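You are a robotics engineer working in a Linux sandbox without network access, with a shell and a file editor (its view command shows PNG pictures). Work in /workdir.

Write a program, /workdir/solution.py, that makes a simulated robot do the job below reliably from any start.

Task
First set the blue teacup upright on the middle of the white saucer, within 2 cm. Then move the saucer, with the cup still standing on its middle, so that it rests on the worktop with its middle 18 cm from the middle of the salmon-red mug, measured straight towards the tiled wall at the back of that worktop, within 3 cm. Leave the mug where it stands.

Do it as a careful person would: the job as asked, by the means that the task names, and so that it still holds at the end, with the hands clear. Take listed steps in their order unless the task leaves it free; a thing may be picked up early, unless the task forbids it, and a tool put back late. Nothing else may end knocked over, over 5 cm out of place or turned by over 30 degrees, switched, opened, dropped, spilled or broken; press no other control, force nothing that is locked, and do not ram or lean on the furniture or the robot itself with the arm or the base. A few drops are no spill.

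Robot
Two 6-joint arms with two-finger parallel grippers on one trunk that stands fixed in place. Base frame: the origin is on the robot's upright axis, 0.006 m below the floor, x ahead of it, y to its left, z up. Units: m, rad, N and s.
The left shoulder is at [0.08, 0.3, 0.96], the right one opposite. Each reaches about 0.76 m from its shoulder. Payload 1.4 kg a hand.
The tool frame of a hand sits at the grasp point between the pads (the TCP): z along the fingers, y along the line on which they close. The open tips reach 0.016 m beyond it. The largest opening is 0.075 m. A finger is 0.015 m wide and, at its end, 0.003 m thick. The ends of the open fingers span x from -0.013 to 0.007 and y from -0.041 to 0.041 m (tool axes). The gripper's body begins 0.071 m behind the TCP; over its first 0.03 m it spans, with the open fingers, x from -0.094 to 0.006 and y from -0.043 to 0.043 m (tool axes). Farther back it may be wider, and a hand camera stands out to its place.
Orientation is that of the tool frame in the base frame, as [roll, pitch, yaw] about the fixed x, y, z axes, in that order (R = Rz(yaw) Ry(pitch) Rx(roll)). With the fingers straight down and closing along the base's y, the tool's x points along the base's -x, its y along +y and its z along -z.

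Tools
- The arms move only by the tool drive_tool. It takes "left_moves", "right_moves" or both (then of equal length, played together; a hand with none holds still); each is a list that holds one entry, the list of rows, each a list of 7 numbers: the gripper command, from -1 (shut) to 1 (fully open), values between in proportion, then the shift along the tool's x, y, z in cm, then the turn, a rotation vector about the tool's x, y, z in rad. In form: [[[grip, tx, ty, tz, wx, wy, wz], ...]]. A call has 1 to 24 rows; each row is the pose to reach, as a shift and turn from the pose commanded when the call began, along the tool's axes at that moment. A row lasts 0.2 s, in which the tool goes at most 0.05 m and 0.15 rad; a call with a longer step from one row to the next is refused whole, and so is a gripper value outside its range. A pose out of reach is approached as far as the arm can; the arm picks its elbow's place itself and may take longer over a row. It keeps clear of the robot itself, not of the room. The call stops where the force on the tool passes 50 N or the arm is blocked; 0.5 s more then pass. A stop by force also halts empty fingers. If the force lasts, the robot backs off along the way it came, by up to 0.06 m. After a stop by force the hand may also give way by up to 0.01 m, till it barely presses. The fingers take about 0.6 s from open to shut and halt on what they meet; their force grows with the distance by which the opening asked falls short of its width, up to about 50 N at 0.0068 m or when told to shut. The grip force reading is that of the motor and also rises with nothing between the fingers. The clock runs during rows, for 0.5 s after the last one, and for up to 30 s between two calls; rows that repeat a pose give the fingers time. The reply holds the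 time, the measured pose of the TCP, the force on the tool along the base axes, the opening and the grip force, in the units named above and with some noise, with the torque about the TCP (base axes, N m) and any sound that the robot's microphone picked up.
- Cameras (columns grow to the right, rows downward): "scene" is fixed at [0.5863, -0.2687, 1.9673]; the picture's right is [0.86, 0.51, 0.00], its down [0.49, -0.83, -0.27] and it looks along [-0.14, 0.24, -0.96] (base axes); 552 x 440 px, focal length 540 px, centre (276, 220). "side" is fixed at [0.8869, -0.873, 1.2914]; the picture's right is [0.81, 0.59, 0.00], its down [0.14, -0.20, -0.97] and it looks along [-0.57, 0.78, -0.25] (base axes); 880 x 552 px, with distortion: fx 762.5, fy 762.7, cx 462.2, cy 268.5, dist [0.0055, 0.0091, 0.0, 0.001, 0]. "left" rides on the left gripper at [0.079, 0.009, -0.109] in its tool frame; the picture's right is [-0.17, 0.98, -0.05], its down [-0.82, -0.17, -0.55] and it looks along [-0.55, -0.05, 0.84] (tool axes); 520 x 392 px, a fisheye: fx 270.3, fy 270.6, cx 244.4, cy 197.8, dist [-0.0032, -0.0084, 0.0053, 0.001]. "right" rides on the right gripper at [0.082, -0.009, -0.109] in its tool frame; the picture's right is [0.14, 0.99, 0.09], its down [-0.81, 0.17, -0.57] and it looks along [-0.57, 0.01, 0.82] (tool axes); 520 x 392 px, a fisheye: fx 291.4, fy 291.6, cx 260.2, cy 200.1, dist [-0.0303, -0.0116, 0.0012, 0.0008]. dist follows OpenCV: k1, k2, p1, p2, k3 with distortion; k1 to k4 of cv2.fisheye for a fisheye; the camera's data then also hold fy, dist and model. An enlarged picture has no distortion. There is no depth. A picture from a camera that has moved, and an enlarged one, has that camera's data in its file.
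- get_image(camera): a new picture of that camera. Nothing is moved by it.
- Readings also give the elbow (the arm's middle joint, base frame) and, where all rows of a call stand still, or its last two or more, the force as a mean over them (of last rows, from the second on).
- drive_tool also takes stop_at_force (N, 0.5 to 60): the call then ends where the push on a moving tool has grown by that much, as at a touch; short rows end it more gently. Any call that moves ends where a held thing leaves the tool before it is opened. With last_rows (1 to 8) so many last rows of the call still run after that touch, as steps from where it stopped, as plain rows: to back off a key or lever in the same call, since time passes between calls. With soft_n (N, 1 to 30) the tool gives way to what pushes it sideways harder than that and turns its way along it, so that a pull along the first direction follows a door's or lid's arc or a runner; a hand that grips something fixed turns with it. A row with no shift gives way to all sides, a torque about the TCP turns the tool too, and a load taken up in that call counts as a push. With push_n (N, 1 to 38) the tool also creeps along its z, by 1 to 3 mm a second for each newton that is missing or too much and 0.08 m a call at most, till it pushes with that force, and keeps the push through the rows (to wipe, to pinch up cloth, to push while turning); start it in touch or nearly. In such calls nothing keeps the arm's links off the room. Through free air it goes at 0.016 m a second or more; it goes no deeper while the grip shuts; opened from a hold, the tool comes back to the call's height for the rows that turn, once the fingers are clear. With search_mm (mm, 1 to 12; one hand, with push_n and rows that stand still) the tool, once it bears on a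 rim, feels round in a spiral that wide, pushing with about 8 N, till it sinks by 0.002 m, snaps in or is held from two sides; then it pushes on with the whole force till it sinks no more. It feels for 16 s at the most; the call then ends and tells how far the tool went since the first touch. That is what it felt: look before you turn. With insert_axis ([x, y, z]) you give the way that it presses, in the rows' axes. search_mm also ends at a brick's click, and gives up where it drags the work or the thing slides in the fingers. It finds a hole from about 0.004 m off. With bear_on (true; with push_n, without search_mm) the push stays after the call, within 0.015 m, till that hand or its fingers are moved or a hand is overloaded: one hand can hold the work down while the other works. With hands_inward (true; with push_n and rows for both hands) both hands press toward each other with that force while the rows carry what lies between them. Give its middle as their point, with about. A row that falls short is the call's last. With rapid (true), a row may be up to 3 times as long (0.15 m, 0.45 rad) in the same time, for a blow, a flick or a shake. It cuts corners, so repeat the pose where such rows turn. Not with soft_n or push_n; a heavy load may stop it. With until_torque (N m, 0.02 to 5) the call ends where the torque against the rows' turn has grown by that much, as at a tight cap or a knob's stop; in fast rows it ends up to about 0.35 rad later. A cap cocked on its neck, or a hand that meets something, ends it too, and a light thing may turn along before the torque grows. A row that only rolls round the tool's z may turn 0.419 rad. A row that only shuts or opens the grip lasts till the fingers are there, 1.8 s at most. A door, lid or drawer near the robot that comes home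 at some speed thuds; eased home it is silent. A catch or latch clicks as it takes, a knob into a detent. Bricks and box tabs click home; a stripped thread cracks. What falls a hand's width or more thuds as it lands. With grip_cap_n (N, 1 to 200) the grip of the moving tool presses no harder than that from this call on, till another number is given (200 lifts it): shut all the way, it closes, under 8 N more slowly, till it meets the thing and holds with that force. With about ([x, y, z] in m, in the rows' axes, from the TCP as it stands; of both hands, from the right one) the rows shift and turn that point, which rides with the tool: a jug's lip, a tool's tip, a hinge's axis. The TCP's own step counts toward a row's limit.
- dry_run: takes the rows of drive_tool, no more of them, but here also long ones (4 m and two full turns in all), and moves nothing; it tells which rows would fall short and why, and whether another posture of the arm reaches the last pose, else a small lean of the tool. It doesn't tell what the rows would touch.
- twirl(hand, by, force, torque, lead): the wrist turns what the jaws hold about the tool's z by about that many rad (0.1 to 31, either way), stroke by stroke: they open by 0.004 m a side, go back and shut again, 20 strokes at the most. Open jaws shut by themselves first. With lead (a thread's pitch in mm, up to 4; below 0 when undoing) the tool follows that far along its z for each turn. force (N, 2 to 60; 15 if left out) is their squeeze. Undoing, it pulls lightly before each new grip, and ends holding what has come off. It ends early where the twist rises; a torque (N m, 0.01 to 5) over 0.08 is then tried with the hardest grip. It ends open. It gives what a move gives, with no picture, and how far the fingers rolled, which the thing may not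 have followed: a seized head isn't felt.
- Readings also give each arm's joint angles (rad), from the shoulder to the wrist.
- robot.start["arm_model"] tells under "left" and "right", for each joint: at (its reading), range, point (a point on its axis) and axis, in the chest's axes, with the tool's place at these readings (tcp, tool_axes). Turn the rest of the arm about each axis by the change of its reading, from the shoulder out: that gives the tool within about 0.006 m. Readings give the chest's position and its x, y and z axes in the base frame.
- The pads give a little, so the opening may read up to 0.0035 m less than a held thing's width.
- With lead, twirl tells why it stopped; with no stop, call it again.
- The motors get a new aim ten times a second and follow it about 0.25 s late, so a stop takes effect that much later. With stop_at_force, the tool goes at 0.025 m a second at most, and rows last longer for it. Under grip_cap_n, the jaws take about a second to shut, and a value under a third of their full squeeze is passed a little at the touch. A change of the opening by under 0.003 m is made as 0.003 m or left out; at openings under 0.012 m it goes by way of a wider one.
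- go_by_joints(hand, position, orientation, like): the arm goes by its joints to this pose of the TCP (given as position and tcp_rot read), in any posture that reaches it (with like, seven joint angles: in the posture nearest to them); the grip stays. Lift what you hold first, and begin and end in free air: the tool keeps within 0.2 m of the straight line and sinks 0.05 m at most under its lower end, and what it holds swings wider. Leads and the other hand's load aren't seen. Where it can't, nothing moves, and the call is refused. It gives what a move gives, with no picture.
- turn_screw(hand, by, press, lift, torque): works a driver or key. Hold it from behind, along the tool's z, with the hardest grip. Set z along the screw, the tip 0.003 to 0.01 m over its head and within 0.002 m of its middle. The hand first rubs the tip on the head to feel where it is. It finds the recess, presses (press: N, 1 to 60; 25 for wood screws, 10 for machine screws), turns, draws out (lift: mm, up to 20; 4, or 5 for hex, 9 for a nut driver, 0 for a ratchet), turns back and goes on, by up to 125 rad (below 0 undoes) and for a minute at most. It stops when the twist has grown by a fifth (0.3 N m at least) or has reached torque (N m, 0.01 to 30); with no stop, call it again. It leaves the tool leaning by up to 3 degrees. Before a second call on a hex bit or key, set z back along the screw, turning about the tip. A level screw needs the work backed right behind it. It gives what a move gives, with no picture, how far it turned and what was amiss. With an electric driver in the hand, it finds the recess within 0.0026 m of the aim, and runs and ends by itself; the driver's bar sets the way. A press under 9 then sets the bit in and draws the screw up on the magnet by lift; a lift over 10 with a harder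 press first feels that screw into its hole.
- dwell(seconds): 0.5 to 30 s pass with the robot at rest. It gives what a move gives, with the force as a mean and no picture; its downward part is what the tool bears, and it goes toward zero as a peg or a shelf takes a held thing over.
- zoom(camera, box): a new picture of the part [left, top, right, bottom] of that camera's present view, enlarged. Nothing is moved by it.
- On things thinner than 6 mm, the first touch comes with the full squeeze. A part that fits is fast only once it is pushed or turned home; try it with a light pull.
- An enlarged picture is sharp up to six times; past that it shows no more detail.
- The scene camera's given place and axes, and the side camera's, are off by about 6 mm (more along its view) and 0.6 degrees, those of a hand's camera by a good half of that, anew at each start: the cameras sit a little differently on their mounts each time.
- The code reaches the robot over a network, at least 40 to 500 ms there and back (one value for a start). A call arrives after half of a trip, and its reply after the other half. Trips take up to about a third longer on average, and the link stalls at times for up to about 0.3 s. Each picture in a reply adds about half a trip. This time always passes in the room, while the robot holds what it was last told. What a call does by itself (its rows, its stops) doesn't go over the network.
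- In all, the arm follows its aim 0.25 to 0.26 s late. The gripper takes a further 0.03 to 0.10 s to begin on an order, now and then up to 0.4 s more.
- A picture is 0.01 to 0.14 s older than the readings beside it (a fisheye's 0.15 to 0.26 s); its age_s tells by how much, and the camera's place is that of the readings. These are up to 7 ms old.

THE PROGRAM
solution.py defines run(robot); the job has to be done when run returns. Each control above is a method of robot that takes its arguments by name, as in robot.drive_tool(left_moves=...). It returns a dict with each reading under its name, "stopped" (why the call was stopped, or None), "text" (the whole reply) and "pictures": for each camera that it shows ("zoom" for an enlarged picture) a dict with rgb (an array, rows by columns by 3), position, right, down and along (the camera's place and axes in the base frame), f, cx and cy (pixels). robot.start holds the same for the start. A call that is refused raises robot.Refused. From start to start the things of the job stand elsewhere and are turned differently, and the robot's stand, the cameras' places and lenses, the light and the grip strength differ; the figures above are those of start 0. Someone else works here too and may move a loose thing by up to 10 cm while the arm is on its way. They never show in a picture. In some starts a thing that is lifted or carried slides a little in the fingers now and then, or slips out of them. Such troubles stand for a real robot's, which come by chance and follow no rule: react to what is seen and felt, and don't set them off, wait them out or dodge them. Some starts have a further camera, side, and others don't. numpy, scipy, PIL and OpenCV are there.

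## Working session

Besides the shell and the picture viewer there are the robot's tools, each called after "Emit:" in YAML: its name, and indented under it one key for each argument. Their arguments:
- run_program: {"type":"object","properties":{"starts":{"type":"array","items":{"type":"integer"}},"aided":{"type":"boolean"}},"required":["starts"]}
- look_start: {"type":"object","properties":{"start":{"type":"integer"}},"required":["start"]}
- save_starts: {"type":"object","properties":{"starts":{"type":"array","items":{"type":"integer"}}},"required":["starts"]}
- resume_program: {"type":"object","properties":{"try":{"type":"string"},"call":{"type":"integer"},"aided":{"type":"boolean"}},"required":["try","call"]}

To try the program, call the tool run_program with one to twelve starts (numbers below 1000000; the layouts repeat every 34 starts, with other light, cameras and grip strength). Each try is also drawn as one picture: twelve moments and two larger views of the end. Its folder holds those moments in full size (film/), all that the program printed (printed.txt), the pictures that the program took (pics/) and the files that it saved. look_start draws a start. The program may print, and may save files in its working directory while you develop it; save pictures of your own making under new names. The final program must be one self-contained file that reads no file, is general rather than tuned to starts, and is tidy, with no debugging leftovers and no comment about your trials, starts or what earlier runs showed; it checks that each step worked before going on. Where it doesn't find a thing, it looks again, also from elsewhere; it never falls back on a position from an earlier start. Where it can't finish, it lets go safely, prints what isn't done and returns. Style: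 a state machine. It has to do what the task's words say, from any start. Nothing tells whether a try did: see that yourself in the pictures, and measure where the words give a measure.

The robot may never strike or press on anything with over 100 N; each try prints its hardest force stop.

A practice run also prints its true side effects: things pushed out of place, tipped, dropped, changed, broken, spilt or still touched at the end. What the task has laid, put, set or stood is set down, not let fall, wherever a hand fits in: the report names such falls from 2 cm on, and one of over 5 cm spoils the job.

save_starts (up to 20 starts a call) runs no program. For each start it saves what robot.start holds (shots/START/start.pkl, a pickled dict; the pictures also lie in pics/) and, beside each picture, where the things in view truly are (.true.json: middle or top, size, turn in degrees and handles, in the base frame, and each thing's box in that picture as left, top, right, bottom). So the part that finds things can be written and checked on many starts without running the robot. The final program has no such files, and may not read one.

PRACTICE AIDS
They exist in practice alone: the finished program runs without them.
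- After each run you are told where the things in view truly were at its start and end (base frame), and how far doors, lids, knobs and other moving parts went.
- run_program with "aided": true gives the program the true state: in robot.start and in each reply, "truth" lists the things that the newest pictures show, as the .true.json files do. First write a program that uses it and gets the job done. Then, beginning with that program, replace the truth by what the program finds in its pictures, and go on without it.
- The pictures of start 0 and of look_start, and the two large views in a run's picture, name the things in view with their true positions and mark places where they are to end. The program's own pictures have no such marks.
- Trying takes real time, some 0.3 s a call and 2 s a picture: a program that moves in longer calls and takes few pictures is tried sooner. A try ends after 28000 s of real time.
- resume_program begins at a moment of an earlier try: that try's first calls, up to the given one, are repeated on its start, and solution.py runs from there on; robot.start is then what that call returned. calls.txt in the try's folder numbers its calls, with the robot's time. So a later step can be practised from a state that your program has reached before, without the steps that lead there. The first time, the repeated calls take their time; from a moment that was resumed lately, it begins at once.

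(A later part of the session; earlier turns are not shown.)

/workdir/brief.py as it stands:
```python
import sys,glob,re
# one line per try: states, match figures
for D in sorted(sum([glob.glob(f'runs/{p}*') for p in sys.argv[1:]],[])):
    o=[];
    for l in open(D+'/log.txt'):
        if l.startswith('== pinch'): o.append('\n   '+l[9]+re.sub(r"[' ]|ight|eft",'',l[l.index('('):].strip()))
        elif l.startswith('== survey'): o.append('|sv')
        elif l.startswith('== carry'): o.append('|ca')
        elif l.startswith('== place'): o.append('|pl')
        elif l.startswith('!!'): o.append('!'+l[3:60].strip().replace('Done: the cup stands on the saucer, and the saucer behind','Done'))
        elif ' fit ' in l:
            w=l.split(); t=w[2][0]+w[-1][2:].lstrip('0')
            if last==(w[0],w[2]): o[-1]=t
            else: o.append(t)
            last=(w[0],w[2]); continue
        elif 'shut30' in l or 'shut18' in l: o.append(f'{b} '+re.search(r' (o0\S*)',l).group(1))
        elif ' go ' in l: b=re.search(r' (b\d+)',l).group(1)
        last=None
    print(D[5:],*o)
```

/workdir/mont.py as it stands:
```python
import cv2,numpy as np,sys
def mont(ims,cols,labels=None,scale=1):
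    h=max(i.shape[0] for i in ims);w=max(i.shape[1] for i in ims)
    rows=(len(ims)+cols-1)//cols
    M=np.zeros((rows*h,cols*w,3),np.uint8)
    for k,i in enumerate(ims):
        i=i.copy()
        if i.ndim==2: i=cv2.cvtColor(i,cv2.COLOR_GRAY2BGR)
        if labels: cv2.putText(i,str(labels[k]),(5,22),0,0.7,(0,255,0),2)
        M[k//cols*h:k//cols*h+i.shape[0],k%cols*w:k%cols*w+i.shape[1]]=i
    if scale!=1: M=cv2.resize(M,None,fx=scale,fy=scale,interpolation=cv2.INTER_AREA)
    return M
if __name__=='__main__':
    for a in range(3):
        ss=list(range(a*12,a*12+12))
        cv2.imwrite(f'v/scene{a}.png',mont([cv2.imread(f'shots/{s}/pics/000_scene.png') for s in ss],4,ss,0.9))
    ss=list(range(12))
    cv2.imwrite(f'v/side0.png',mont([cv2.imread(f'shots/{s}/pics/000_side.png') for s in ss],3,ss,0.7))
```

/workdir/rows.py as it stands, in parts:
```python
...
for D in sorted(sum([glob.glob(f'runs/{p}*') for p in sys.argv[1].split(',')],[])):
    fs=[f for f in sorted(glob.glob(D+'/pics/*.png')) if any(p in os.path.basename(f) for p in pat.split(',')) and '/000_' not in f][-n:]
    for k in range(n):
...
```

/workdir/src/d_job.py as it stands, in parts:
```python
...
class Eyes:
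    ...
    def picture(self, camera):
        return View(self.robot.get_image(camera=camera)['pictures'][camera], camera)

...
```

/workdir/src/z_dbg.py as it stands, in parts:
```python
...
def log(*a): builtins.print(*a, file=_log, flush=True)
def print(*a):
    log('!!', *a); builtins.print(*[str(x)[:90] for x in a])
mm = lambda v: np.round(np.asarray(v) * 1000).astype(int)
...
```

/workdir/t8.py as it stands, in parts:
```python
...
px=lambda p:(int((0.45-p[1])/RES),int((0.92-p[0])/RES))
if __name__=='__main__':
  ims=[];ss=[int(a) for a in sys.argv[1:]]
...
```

Emit:
run_program:
  starts: [0,20,38,1,23,26]
  aided: true

```text
start 0: the program ran to its end; ended at 114 s after 88 calls; force stops 0; side effects: none; picture: runs/010_start0/film.png
truly, at the start (base frame, m): teacup middle [0.66, -0.175, 0.946], turned -86.0 degrees; saucer middle [0.477, -0.122, 0.925], turned -28.0 degrees; deep worktop top [0.881, -0.154, 0.916], turned -97.0 degrees; lid middle [0.403, -0.345, 1.01], turned -160.0 degrees; spice jar middle [0.403, -0.345, 0.965], turned -160.0 degrees; squash bottle middle [0.545, 0.195, 1.029], turned -151.0 degrees; squash bottle cap middle [0.545, 0.195, 1.139], turned -151.0 degrees; mug middle [0.473, 0.029, 0.961], turned 83.0 degrees; teaspoon middle [0.571, -0.545, 0.923], turned 34.0 degrees; top drawer unit drawer middle [0.526, -0.446, 0.784], slid to 0.0 (shut 0.0, open 0.475); trivet middle [0.61, -0.384, 0.924], turned -37.0 degrees
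truly, at the end (base frame, m): teacup middle [0.658, -0.004, 0.953], turned -22.0 degrees; saucer middle [0.646, -0.002, 0.925], turned 2.0 degrees; deep worktop top [0.881, -0.154, 0.916], turned -97.0 degrees; lid middle [0.403, -0.345, 1.01], turned -160.0 degrees; spice jar middle [0.403, -0.345, 0.965], turned -160.0 degrees; squash bottle middle [0.545, 0.195, 1.029], turned -151.0 degrees; squash bottle cap middle [0.545, 0.195, 1.139], turned -151.0 degrees; mug middle [0.473, 0.029, 0.961], turned 83.0 degrees; trivet middle [0.61, -0.384, 0.924], turned -37.0 degrees; top drawer unit drawer middle [0.526, -0.446, 0.784], slid to 0.0 (shut 0.0, open 0.475); teaspoon middle [0.571, -0.545, 0.923], turned 34.0 degrees
truly, parts that move: top drawer unit drawer slides from 0 (shut) to 475 (open) mm: 0 at the start, 0 to 0 on the way, 0 at the end; second drawer unit drawer slides from 0 (shut) to 475 (open) mm: 0 at the start, 0 to 0 on the way, 0 at the end
pinch_cup: the cup is not where it was
pinch_cup: the cup is not where it was
Done: the cup stands on the saucer, and the saucer behind the mug.
END cup [0 3] t0 saucer [-3  9] t=112.8

start 20: the program ran to its end; ended at 101 s after 62 calls; force stops 0; side effects: none; picture: runs/010_start20/film.png
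truly, at the start (base frame, m): teacup middle [0.707, 0.023, 0.948], turned -88.0 degrees; saucer middle [0.497, -0.081, 0.927], turned 61.0 degrees; deep worktop top [0.882, 0.031, 0.917], turned -96.0 degrees; condiment bottle middle [0.497, 0.353, 1.034], turned -87.0 degrees; lid middle [0.497, 0.353, 1.145], turned -87.0 degrees; mug middle [0.497, 0.198, 0.962], turned 84.0 degrees; oven temperature dial middle [0.493, -0.726, 0.82], turned to 0.0 degrees (shut 0.0, open 270.0); juice glass middle [0.647, -0.419, 0.958], turned -109.0 degrees; top drawer unit drawer middle [0.53, -0.264, 0.786], slid to 0.0 (shut 0.0, open 0.475)
truly, at the end (base frame, m): teacup middle [0.689, 0.146, 0.954], turned -56.0 degrees; saucer middle [0.683, 0.154, 0.927], turned 90.0 degrees; deep worktop top [0.882, 0.031, 0.917], turned -96.0 degrees; condiment bottle middle [0.497, 0.353, 1.034], turned -87.0 degrees; lid middle [0.497, 0.353, 1.145], turned -87.0 degrees; mug middle [0.497, 0.198, 0.962], turned 84.0 degrees; top drawer unit drawer middle [0.53, -0.264, 0.786], slid to 0.0 (shut 0.0, open 0.475); juice glass middle [0.647, -0.419, 0.958], turned -109.0 degrees
truly, parts that move: oven temperature dial turns from 0 (shut) to 270 (open) degrees: 0 at the start, 0 to 0 on the way, 0 at the end; top drawer unit drawer slides from 0 (shut) to 475 (open) mm: 0 at the start, 0 to 0 on the way, 0 at the end; second drawer unit drawer slides from 0 (shut) to 475 (open) mm: 0 at the start, 0 to 0 on the way, 0 at the end
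place_cup: the saucer has been moved
place_cup: the saucer has been moved
Done: the cup stands on the saucer, and the saucer behind the mug.
END cup [-1  3] t0 saucer [ 9 -7] t=98.9

start 38: the program ran to its end; ended at 91 s after 55 calls; force stops 0; side effects: none; picture: runs/010_start38/film.png
truly, at the start (base frame, m): teacup middle [0.653, -0.133, 0.938], turned -87.0 degrees; saucer middle [0.514, -0.128, 0.917], turned 103.0 degrees; deep worktop top [0.926, -0.082, 0.907], turned -95.0 degrees; mug middle [0.504, 0.213, 0.956], turned 85.0 degrees; top drawer unit drawer middle [0.58, -0.385, 0.776], slid to 0.0 (shut 0.0, open 0.475); box grater middle [0.564, 0.427, 1.025], turned 148.0 degrees; second drawer unit drawer middle [0.58, -0.385, 0.632], slid to 0.0 (shut 0.0, open 0.475); trivet middle [0.702, -0.307, 0.916], turned -111.0 degrees; left crockery cupboard door middle [0.452, 0.425, 0.508], turned to 0.0 degrees (shut 0.0, open 108.0); right crockery cupboard door middle [0.423, 0.098, 0.508], turned to 0.0 degrees (shut 0.0, open 108.0); teaspoon middle [0.663, -0.535, 0.914], turned -11.0 degrees
truly, at the end (base frame, m): teacup middle [0.694, 0.176, 0.944], turned -2.0 degrees; saucer middle [0.682, 0.176, 0.917], turned 132.0 degrees; deep worktop top [0.926, -0.082, 0.907], turned -95.0 degrees; mug middle [0.504, 0.213, 0.956], turned 85.0 degrees; box grater middle [0.564, 0.427, 1.025], turned 148.0 degrees; top drawer unit drawer middle [0.58, -0.385, 0.776], slid to 0.0 (shut 0.0, open 0.475)
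truly, parts that move: top drawer unit drawer slides from 0 (shut) to 475 (open) mm: 0 at the start, 0 to 0 on the way, 0 at the end; second drawer unit drawer slides from 0 (shut) to 475 (open) mm: 0 at the start, 0 to 0 on the way, 0 at the end; left crockery cupboard door turns from 0 (shut) to 108 (open) degrees: 0 at the start, 0 to 0 on the way, 0 at the end; right crockery cupboard door turns from 0 (shut) to 108 (open) degrees: 0 at the start, 0 to 0 on the way, 0 at the end
Done: the cup stands on the saucer, and the saucer behind the mug.
END cup [-1  0] t0 saucer [ 0 -2] t=89.1

start 1: the program ran to its end; ended at 162 s after 142 calls; force stops 0; side effects: none; picture: runs/010_start1/film.png
truly, at the start (base frame, m): teacup middle [0.646, -0.166, 0.942], turned -106.0 degrees; saucer middle [0.517, -0.26, 0.921], turned 96.0 degrees; deep worktop top [0.893, -0.079, 0.911], turned -91.0 degrees; olive oil bottle middle [0.524, 0.182, 1.055], turned 81.0 degrees; mug middle [0.478, -0.009, 0.96], turned 89.0 degrees; top drawer unit drawer middle [0.571, -0.408, 0.78], slid to 0.0 (shut 0.0, open 0.475); spice jar middle [0.585, -0.471, 0.961], turned -161.0 degrees; lid middle [0.585, -0.471, 1.006], turned -161.0 degrees; left crockery cupboard door middle [0.382, 0.391, 0.512], turned to 0.0 degrees (shut 0.0, open 108.0); lid middle [0.524, 0.182, 1.193], turned 81.0 degrees; second drawer unit drawer middle [0.571, -0.408, 0.636], slid to 0.0 (shut 0.0, open 0.475); trivet middle [0.689, -0.373, 0.92], turned -95.0 degrees; right crockery cupboard door middle [0.378, 0.062, 0.512], turned to 0.0 degrees (shut 0.0, open 108.0)
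truly, at the end (base frame, m): teacup middle [0.516, -0.272, 0.948], turned -98.0 degrees; saucer middle [0.517, -0.26, 0.921], turned 96.0 degrees; deep worktop top [0.893, -0.079, 0.911], turned -91.0 degrees; olive oil bottle middle [0.524, 0.182, 1.055], turned 81.0 degrees; lid middle [0.524, 0.182, 1.193], turned 81.0 degrees; mug middle [0.478, -0.009, 0.96], turned 89.0 degrees; lid middle [0.585, -0.471, 1.006], turned -161.0 degrees; spice jar middle [0.585, -0.471, 0.961], turned -161.0 degrees; top drawer unit drawer middle [0.571, -0.408, 0.78], slid to 0.0 (shut 0.0, open 0.475)
truly, parts that move: top drawer unit drawer slides from 0 (shut) to 475 (open) mm: 0 at the start, 0 to 0 on the way, 0 at the end; left crockery cupboard door turns from 0 (shut) to 108 (open) degrees: 0 at the start, 0 to 0 on the way, 0 at the end; second drawer unit drawer slides from 0 (shut) to 475 (open) mm: 0 at the start, 0 to 0 on the way, 0 at the end; right crockery cupboard door turns from 0 (shut) to 108 (open) degrees: 0 at the start, 0 to 0 on the way, 0 at the end
place_cup: the saucer has been moved
place_cup: the saucer has been moved
pinch_saucer: the saucer is not where it was
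pinch_saucer: the saucer is not where it was
pinch_saucer: the saucer is not where it was
pinch_saucer: the saucer is not where it was
pinch_saucer: the saucer is not where it was
Not done: the saucer is not in its place behind the mug.
END cup [1 1] t0 saucer [-141 -228] t=154.5

start 23: the program ran to its end; ended at 164 s after 96 calls; force stops 0; side effects: none; picture: runs/010_start23/film.png
truly, at the start (base frame, m): teacup middle [0.728, -0.051, 0.94], turned -82.0 degrees; saucer middle [0.56, 0.049, 0.919], turned 169.0 degrees; deep worktop top [0.865, 0.041, 0.91], turned -83.0 degrees; top drawer unit drawer middle [0.589, -0.326, 0.778], slid to 0.0 (shut 0.0, open 0.475); mug middle [0.446, 0.243, 0.958], turned 97.0 degrees; trivet middle [0.659, -0.268, 0.918], turned -74.0 degrees; second drawer unit drawer middle [0.589, -0.326, 0.635], slid to 0.0 (shut 0.0, open 0.475)
truly, at the end (base frame, m): teacup middle [0.635, 0.231, 0.947], turned -70.0 degrees; saucer middle [0.634, 0.241, 0.919], turned -173.0 degrees; deep worktop top [0.865, 0.041, 0.91], turned -83.0 degrees; mug middle [0.446, 0.243, 0.958], turned 97.0 degrees; top drawer unit drawer middle [0.589, -0.326, 0.778], slid to 0.0 (shut 0.0, open 0.475); trivet middle [0.659, -0.268, 0.918], turned -74.0 degrees
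truly, parts that move: top drawer unit drawer slides from 0 (shut) to 475 (open) mm: 0 at the start, 0 to 0 on the way, 0 at the end; second drawer unit drawer slides from 0 (shut) to 475 (open) mm: 0 at the start, 0 to 0 on the way, 0 at the end
place_cup: the saucer has been moved
place_cup: the saucer has been moved
Done: the cup stands on the saucer, and the saucer behind the mug.
END cup [-3  2] t0 saucer [ 7 -5] t=161.7

start 26: the program ran to its end; ended at 287 s after 186 calls; force stops 0; side effects: none; picture: runs/010_start26/film.png
truly, at the start (base frame, m): teacup middle [0.676, -0.037, 0.945], turned -98.0 degrees; saucer middle [0.529, 0.037, 0.924], turned -84.0 degrees; deep worktop top [0.851, 0.046, 0.914], turned -94.0 degrees; mug middle [0.523, 0.214, 0.961], turned 86.0 degrees; lid middle [0.598, 0.341, 1.008], turned -92.0 degrees; spice jar middle [0.598, 0.341, 0.964], turned -92.0 degrees; teaspoon middle [0.599, -0.349, 0.921], turned 23.0 degrees; juice glass middle [0.641, -0.528, 0.955], turned -121.0 degrees; top drawer unit drawer middle [0.511, -0.263, 0.783], slid to 0.0 (shut 0.0, open 0.475); oven temperature dial middle [0.491, -0.726, 0.817], turned to 0.0 degrees (shut 0.0, open 270.0)
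truly, at the end (base frame, m): teacup middle [0.695, 0.177, 0.951], turned -40.0 degrees; saucer middle [0.701, 0.182, 0.924], turned -75.0 degrees; deep worktop top [0.851, 0.046, 0.914], turned -94.0 degrees; mug middle [0.523, 0.214, 0.961], turned 86.0 degrees; lid middle [0.598, 0.341, 1.008], turned -92.0 degrees; spice jar middle [0.598, 0.341, 0.964], turned -92.0 degrees; top drawer unit drawer middle [0.511, -0.263, 0.783], slid to 0.0 (shut 0.0, open 0.475); trivet middle [0.595, -0.19, 0.923], turned -86.0 degrees; teaspoon middle [0.599, -0.349, 0.921], turned 23.0 degrees
truly, parts that move: top drawer unit drawer slides from 0 (shut) to 475 (open) mm: 0 at the start, 0 to 0 on the way, 0 at the end; oven temperature dial turns from 0 (shut) to 270 (open) degrees: 0 at the start, 0 to 0 on the way, 0 at the end; second drawer unit drawer slides from 0 (shut) to 475 (open) mm: 0 at the start, 0 to 0 on the way, 0 at the end
place_cup: the saucer has been moved
place_cup: the saucer has been moved
place_cup: the saucer has been moved
place_cup: the saucer is not where it was
put_cup_back: stopped in row 6 (left hand): the held thing left the tool; the commanded po
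Not done: the cup does not stand on the middle of the saucer.
END cup [-16   3] t0 saucer [0 0] t=284.7
```

```bash
cd /workdir && python brief.py 010
```

```text
010_start0 |sv s.00 m.74 c.74 
   c(r,-1,5) c.83 c.81 b23 o0.004 |ca c.52 |pl c.69 s.69 c.69 s.65 |sv s.00 m.74 c.09 c.14 c.11 c.31 c.34 c.23 s.60 m.59 c.81 
   c(r,1,45) c.14 !pinch_cup: the cup is not where it was |sv s.00 m.73 c.13 c.15 c.13 c.31 c.33 c.20 s.56 m.59 c.81 
   c(r,1,45) c.15 !pinch_cup: the cup is not where it was |sv s.00 m.76 c.00 
   s(r,-1,20) s.68 s.61 b61 o0.0018 |sv s.99 m.75 c.90 !Done !END cup [0 3] t0 saucer [-3  9] t=112.8
010_start1 |sv s.00 m.63 c.83 
   c(r,-1,10) c.81 c.74 b21 o0.0039 |ca c.61 |pl c.72 s.79 !place_cup: the saucer has been moved |ca c.72 |pl c.70 s.72 !place_cup: the saucer has been moved |ca c.68 |pl c.72 s.67 c.69 s.68 |sv s.97 m.61 c.12 c.21 c.15 c.21 c.31 c.32 s.79 m.82 c.74 
   s(r,-1,0) s.33 !pinch_saucer: the saucer is not where it was |sv s.97 m.60 c.11 c.12 c.14 c.21 c.29 c.31 s.79 m.80 c.74 
   s(r,-1,0) s.39 s.32 !pinch_saucer: the saucer is not where it was |sv s.97 m.61 c.14 c.13 c.10 c.23 c.33 c.29 s.79 m.81 c.74 
   s(r,-1,0) s.43 s.31 !pinch_saucer: the saucer is not where it was |sv s.97 m.61 c.16 c.14 c.16 c.18 c.23 c.29 s.79 m.83 c.73 
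   s(r,-1,0) s.32 !pinch_saucer: the saucer is not where it was |sv s.97 m.63 c.13 c.13 c.12 c.14 c.32 c.29 s.79 m.84 c.75 
   s(r,-1,0) s.38 !pinch_saucer: the saucer is not where it was |sv s.97 m.61 c.15 c.18 c.10 c.21 c.24 c.32 s.79 m.82 c.75 !Not done: the saucer is not in its place behind the mug. !END cup [1 1] t0 saucer [-141 -228] t=154.5
010_start20 |sv s.00 m.82 c.91 
   c(l,-1,-35) c.87 c.79 b44 o0.0051 |ca c.75 |pl c.71 s.50 !place_cup: the saucer has been moved |ca c.72 |pl c.72 s.65 !place_cup: the saucer has been moved |ca c.80 |pl c.70 s.53 c.68 s.54 |sv s.00 m.85 c.91 
   s(r,1,30) s.67 s.64 b61 o0.0027 |sv s.00 m.85 c.87 !Done !END cup [-1  3] t0 saucer [ 9 -7] t=98.9
010_start23 |sv s.00 m.74 c.81 
   c(l,-1,-35) c.73 c.66 b55 o0.0053 |ca c.63 |pl c.71 s.65 c.68 s.64 |sv s.00 m.70 c.00 
   s(r,1,40) s.67 s.65 b62 o0.0026 |sv s.00 m.72 c.93 
   c(l,1,15) c.84 c.80 b21 o0.0051 |ca c.68 |pl c.71 s.50 !place_cup: the saucer has been moved |ca c.73 |pl c.50 s.53 !place_cup: the saucer has been moved |ca c.49 |pl c.71 s.62 c.68 s.67 |sv s.00 m.68 c.95 !Done !END cup [-3  2] t0 saucer [ 7 -5] t=161.7
010_start26 |sv s.00 m.81 c.85 
   c(l,-1,-35) c.88 c.73 b44 o0.003 |ca c.60 |pl c.67 s.76 !place_cup: the saucer has been moved |ca c.70 |pl c.73 s.51 !place_cup: the saucer has been moved |ca c.76 |pl c.78 s.40 !place_cup: the saucer has been moved |ca c.78 |pl c.73 s.32 !place_cup: the saucer is not where it was c.30 !put_cup_back: stopped in row 6 (left hand): the held thin |sv s.00 m.80 c.74 
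   c(r,1,10) c.81 c.73 b12 o0.005 |ca c.83 |pl c.72 s.62 c.68 s.47 |sv s.00 m.81 c.92 
   s(r,1,40) s.68 s.58 b65 o0.001 |sv s.00 m.81 c.94 
   c(l,1,-5) c.73 c.62 b37 o0.0069 |ca c.53 |pl c.64 s.72 c.51 s.60 |sv s.00 m.80 c.90 
   c(l,1,-25) c.74 c.70 b34 o0.0073 |ca c.57 |pl c.67 s.74 c.63 s.65 |sv s.00 m.81 c.89 
   c(l,1,-25) c.72 c.63 b34 o0.0059 |ca c.59 |pl c.65 s.75 c.41 s.64 |sv s.93 m.80 c.88 !Not done: the cup does not stand on the middle of the sau !END cup [-16   3] t0 saucer [0 0] t=284.7
010_start38 |sv s.00 m.66 c.97 
   c(r,-1,10) c.86 c.82 b23 o0.004 |ca c.63 |pl c.76 s.67 c.73 s.64 |sv s.00 m.64 c.86 
   s(r,1,30) s.69 s.67 b62 o0.0015 |sv s.78 m.67 c.00 !Done !END cup [-1  0] t0 saucer [ 0 -2] t=89.1
```

```bash
cd /workdir && sed -i "s/    log('!!', \*a); builtins.print(\*\[str(x)\[:90\] for x in a\])/    log('!!', *a)/" src/z_dbg.py && grep -A14 -m1 "== place_cup" runs/010_start1/log.txt | cut -c1-130; echo; grep -A10 -m1 "== place_cup" runs/010_start26/log.txt | cut -c1-130; echo; grep -A52 -m1 "== pinch_saucer" runs/010_start26/log.txt | grep -v -E "search|fit mug" | cut -c1-130
```

```text
== place_cup call 21 t=33.8 
  22 fit cup [ 507 -261  945] ax[-5.  0.] s1.000 m0.72
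  22 fit saucer [ 557 -335  905] ax[-5.  1.] s1.000 m0.79
!! place_cup: the saucer has been moved
== carry_cup call 22 t=33.8 
  23 go [ 455 -253 1004] err[ 0  0 -1] b14 e1.24 L1.5 o0.0039 T[ 505 -264  983]y-118t11 S[ 517 -260  921]y96t0
  24 fit cup [ 501 -261  944] ax[-5.  1.] s1.000 m0.72
  25 go [ 514 -321 1004] err[-1 -1 -1] b12 e0.84 L1.5 o0.0039 T[ 562 -342  980]y-127t9 S[ 517 -260  921]y96t0
== place_cup call 25 t=38.2 
  26 fit cup [ 557 -335  942] ax[-3.  0.] s1.000 m0.70
  26 fit saucer [ 499 -263  903] ax[5. 2.] s1.000 m0.72
!! place_cup: the saucer has been moved
== carry_cup call 26 t=38.2 
  27 go [ 509 -320 1003] err[ 1  0 -3] b11 e0.87 L1.5 o0.0039 T[ 557 -341  979]y-127t9 S[ 517 -260  921]y96t0
  28 fit cup [ 553 -334  941] ax[-3.  0.] s1.000 m0.68

== place_cup call 19 t=31.7 
  20 fit cup [531  30 962] ax[-6.  4.] s1.000 m0.67
  20 fit saucer [528 -54 922] ax[-6.  3.] s1.000 m0.76
!! place_cup: the saucer has been moved
== carry_cup call 20 t=31.7 
  21 go [ 485   66 1020] err[-1  1 -4] b14 e0.50 L1.5 o0.0026 T[522  51 982]y-94t4 S[529  37 924]y-84t0
  22 fit cup [528  32 957] ax[-7.  5.] s1.000 m0.70
  23 go [ 486  -12 1019] err[ 1 -1 -2] b21 e0.36 L1.5 o0.0023 T[525 -30 976]y-99t7 S[529  37 924]y-84t0
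== place_cup call 23 t=36.0 
  24 fit cup [529 -50 954] ax[-8.  6.] s1.000 m0.73
  24 fit saucer [ 531 -159  903] ax[-3.  5.] s1.000 m0.51

== pinch_saucer call 79 t=122.1 ('right', 1, 40)
  80 fit saucer [523  39 932] ax[-2. -2.] s1.000 m0.68
  81 go [450 -30 968] err[1 0 0] b65 e2.09 L0.0 o0.0271 T[526  35 951]y-77t0 S[529  37 924]y-84t0
  82 fit saucer [522  38 931] ax[-2. -2.] s1.000 m0.58
  83 go [448 -32 947] err[ 0 -1 -1] b65 e2.14 L0.0 o0.0271 T[526  35 951]y-77t0 S[529  37 924]y-84t0
  84 go [471 -13 947] err[ 0 -1 -1] b65 e2.01 L0.0 o0.0271 T[526  35 951]y-77t0 S[529  37 924]y-84t0
  85 shut7 [473 -12 950] o0.001 T[553  37 951]y-78t4 S[532  38 926]y-85t4
  86 shut18 [473 -12 950] o0.001 T[553  37 951]y-78t4 S[532  38 926]y-85t4
== slide_saucer call 86 t=131.2 
  88 go [654 123 953] err[ 1 -1  5] b66 e0.61 L0.0 o0.001 T[724 184 951]y-69t4 S[703 181 926]y-76t4
== let_go call 88 t=138.3 
  89 go [654 123 955] err[0 0 1] b66 e0.61 L0.0 o0.0238 T[721 183 951]y-68t0 S[703 181 924]y-75t0
  90 go [628  94 960] err[ 0  1 -5] b65 e0.96 L0.0 o0.0238 T[721 183 951]y-68t0 S[703 181 924]y-75t0
== withdraw call 90 t=142.0 
  91 go [ 258 -212 1065] err[-1  1  2] b30 e1.82 L0.0 o0.0238 T[721 183 951]y-68t0 S[703 181 924]y-75t0
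== survey call 92 t=148.2 
  94 fit saucer [691 171 923] ax[-0.  0.] s1.000 m1.00
  94 fit saucer [691 171 923] ax[-0.  0.] s1.000 m1.00
  96 fit cup [710 173 926] ax[ 0. -0.] s1.008 m0.94
  96 fit cup [709 173 926] ax[ 1. -0.] s1.009 m0.94
== reach_for_cup call 96 t=148.2 
  98 go [ 632  174 1044] err[ 1 -1 -2] b35 e0.28 L0.0 o0.0449 T[721 183 951]y-68t0 S[703 181 924]y-75t0
== pinch_cup call 98 t=157.0 ('left', 1, -5)
  99 fit cup [721 178 934] ax[-2.  1.] s1.000 m0.73
  100 go [ 661  180 1006] err[ 0  1 -8] b36 e0.36 L0.0 o0.0449 T[721 183 951]y-68t0 S[703 181 924]y-75t0
  101 fit cup [721 180 932] ax[-3.  2.] s1.000 m0.62
  102 go [ 661  182 1006] err[ 1  0 -5] b36 e0.38 L0.0 o0.0449 T[721 183 951]y-68t0 S[703 181 924]y-75t0
  103 go [674 179 979] err[-1 -1  0] b37 e0.45 L0.0 o0.0449 T[721 183 951]y-68t0 S[703 181 924]y-75t0
  104 shut7 [672 179 966] o0.0076 T[714 191 960]y-65t25 S[703 181 924]y-75t0
  105 shut15 [672 179 966] o0.0069 T[714 191 960]y-65t25 S[703 181 924]y-75t0
  106 shut30 [672 179 966] o0.0069 T[714 191 960]y-65t25 S[703 181 924]y-75t0
== carry_cup call 106 t=168.6 
  107 go [665 180 996] err[-1  0 -5] b38 e0.53 L1.5 o0.0069 T[707 191 991]y-65t28 S[703 181 924]y-75t0
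  108 go [ 667  179 1006] err[ 2 -1  5] b39 e0.51 L2.0 o0.0069 T[ 710  191 1002]y-66t29 S[703 181 924]y-75t0
  109 go [664 179 999] err[-1 -1 -2] b38 e0.52 L1.5 o0.0069 T[707 192 995]y-65t28 S[703 181 924]y-75t0
  110 fit cup [721 187 975] ax[-32.   3.] s1.000 m0.53
  111 go [642 184 999] err[-1 -1  0] b36 e0.43 L1.5 o0.0069 T[685 181 993]y-84t26 S[703 181 924]y-75t0
== place_cup call 111 t=176.3 
  112 fit cup [699 180 974] ax[-30.   2.] s1.000 m0.64
  112 fit saucer [706 182 925] ax[-3.  1.] s1.000 m0.72
  113 go [649 182 977] err[-1  0 -3] b32 e0.26 L1.5 o0.0069 T[690 184 968]y-79t23 S[703 181 924]y-75t0
  114 fit cup [705 183 952] ax[-28.  -1.] s1.000 m0.51
  114 fit saucer [707 180 925] ax[-3.  1.] s1.000 m0.60
  115 go [651 180 967] err[ 0 -1 -5] b33 e0.34 L1.5 o0.0066 T[692 178 958]y-80t23 S[703 181 924]y-75t0
  116 go [651 180 971] err[ 0 -1  0] b33 e0.34 L2.1 o0.0066 T[693 179 963]y-80t23 S[703 181 924]y-75t0
  117 go [653 179 966] err[ 2 -2  1] b33 e0.38 L2.1 o0.0066 T[695 178 958]y-80t24 S[703 181 924]y-75t0
  118 go [648 180 965] err[-3 -1  2] b32 e0.38 L0.0 o0.0066 T[690 179 958]y-80t23 S[703 181 924]y-75t0
  119 go [653 176 969] err[-1  0 -1] b33 e0.27 L0.0 o0.0449 T[685 178 951]y-73t0 S[703 181 924]y-75t0
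```

```bash
cd /workdir && cat > pv.py <<'E'
from lib import *
import sys
# pv.py W run:call ...   (call = number of the call, as in log.txt)
def pic_of(D,call):
    calls=[l.split() for l in open(D+'/calls.txt')]
    k=[int(c[0]) for c in calls if c[-1] in('get_image','zoom')].index(call)
    return [f for f in sorted(glob.glob(D+'/pics/*.png')) if '/000_' not in f][k]
def load(D,call):
    f=pic_of(D,call); c=json.load(open(f[:-4]+'.json')); c['rgb']=cv2.imread(f)[:,:,::-1].copy(); return c
if __name__=='__main__':
    W=int(sys.argv[1]); ims=[]
    for a in sys.argv[2:]:
        r,s,c=a.split(':'); i=cv2.imread(pic_of(f'runs/{r}_start{s}',int(c))); ims.append(cv2.resize(i,(W,int(W*i.shape[0]/i.shape[1])),interpolation=cv2.INTER_AREA))
    cv2.imwrite('v/a.png',mont(ims,min(len(ims),1800//W),sys.argv[2:]))
E
grep -B3 -A2 -m1 "== pinch_saucer" runs/010_start1/log.txt | cut -c1-130;  grep -A32 -m2 "== survey" runs/010_start0/log.txt | tail -32 | grep -E "search|saucer|m0.[5-9]" | cut -c1-130; ls runs/010_start1/pics | head -30 | grep png | tr '\n' ' '
```

```text
  52 fit cup [ 529 -260  922] ax[ 1. -0.] s1.011 m0.74
== reach_for_saucer call 52 t=59.0 
  53 go [ 402 -240  985] err[-3  1 -7] b61 e2.43 L0.0 o0.0269 T[ 518 -259  948]y-98t0 S[ 517 -260  921]y96t0
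== pinch_saucer call 53 t=72.6 ('right', -1, 0)
  54 fit saucer [ 546 -240  958] ax[0. 1.] s1.000 m0.33
!! pinch_saucer: the saucer is not where it was
  31 search saucer [(1.5, [488, -120]), (0.67, [940, -116]), (0.64, [752, 284])]
  32 fit saucer [ 488 -119  912] ax[ 0. -0.] s1.000 m1.00
  32 fit saucer [ 488 -119  912] ax[ 0. -0.] s1.000 m1.00
  32 search mug [(1.43, [480, 12]), (1.4, [480, 12]), (0.85, [552, 152])]
  33 fit mug [478  13 912] ax[-0. -0.] s0.977 m0.74
  33 fit mug [478  13 912] ax[-0. -0.] s0.977 m0.74
  33 search cup [(0.83, [740, 316]), (0.83, [800, 248]), (0.82, [772, 344])]
  36 search cup [(1.06, [492, -232]), (1.05, [596, -132]), (1.02, [880, 188])]
  40 search saucer [(1.18, [492, -144]), (0.92, [468, -100]), (0.79, [508, -184])]
  41 fit saucer [ 481 -126  923] ax[ 0. -0.] s1.000 m0.57
  41 fit saucer [ 481 -126  923] ax[ 0. -0.] s1.000 m0.60
  41 search mug [(0.96, [528, -208]), (0.9, [520, -196]), (0.87, [628, -60])]
  42 fit mug [ 521 -199  923] ax[ 0. -0.] s1.020 m0.57
  42 fit mug [ 521 -199  923] ax[ 0. -0.] s1.019 m0.59
  42 search cup [(1.19, [480, -120]), (0.67, [680, -476]), (0.64, [556, -240])]
  43 fit cup [ 481 -123  927] ax[ 0. -0.] s1.009 m0.82
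  43 fit cup [ 481 -123  927] ax[ 1. -0.] s1.010 m0.81
000_left.png 000_right.png 000_scene.png 000_side.png 006_scene.png 007_zoom.png 008_zoom.png 009_zoom.png 012_right.png 014_right.png 024_right.png 027_right.png 029_right.png 031_right.png 034_right.png 
```

```bash
cd /workdir && python pv.py 450 010:1:54 010:1:22 010:0:40 010:0:42 010:0:32 010:26:80 010:26:82 010:0:41
```

```text
(no output)
```

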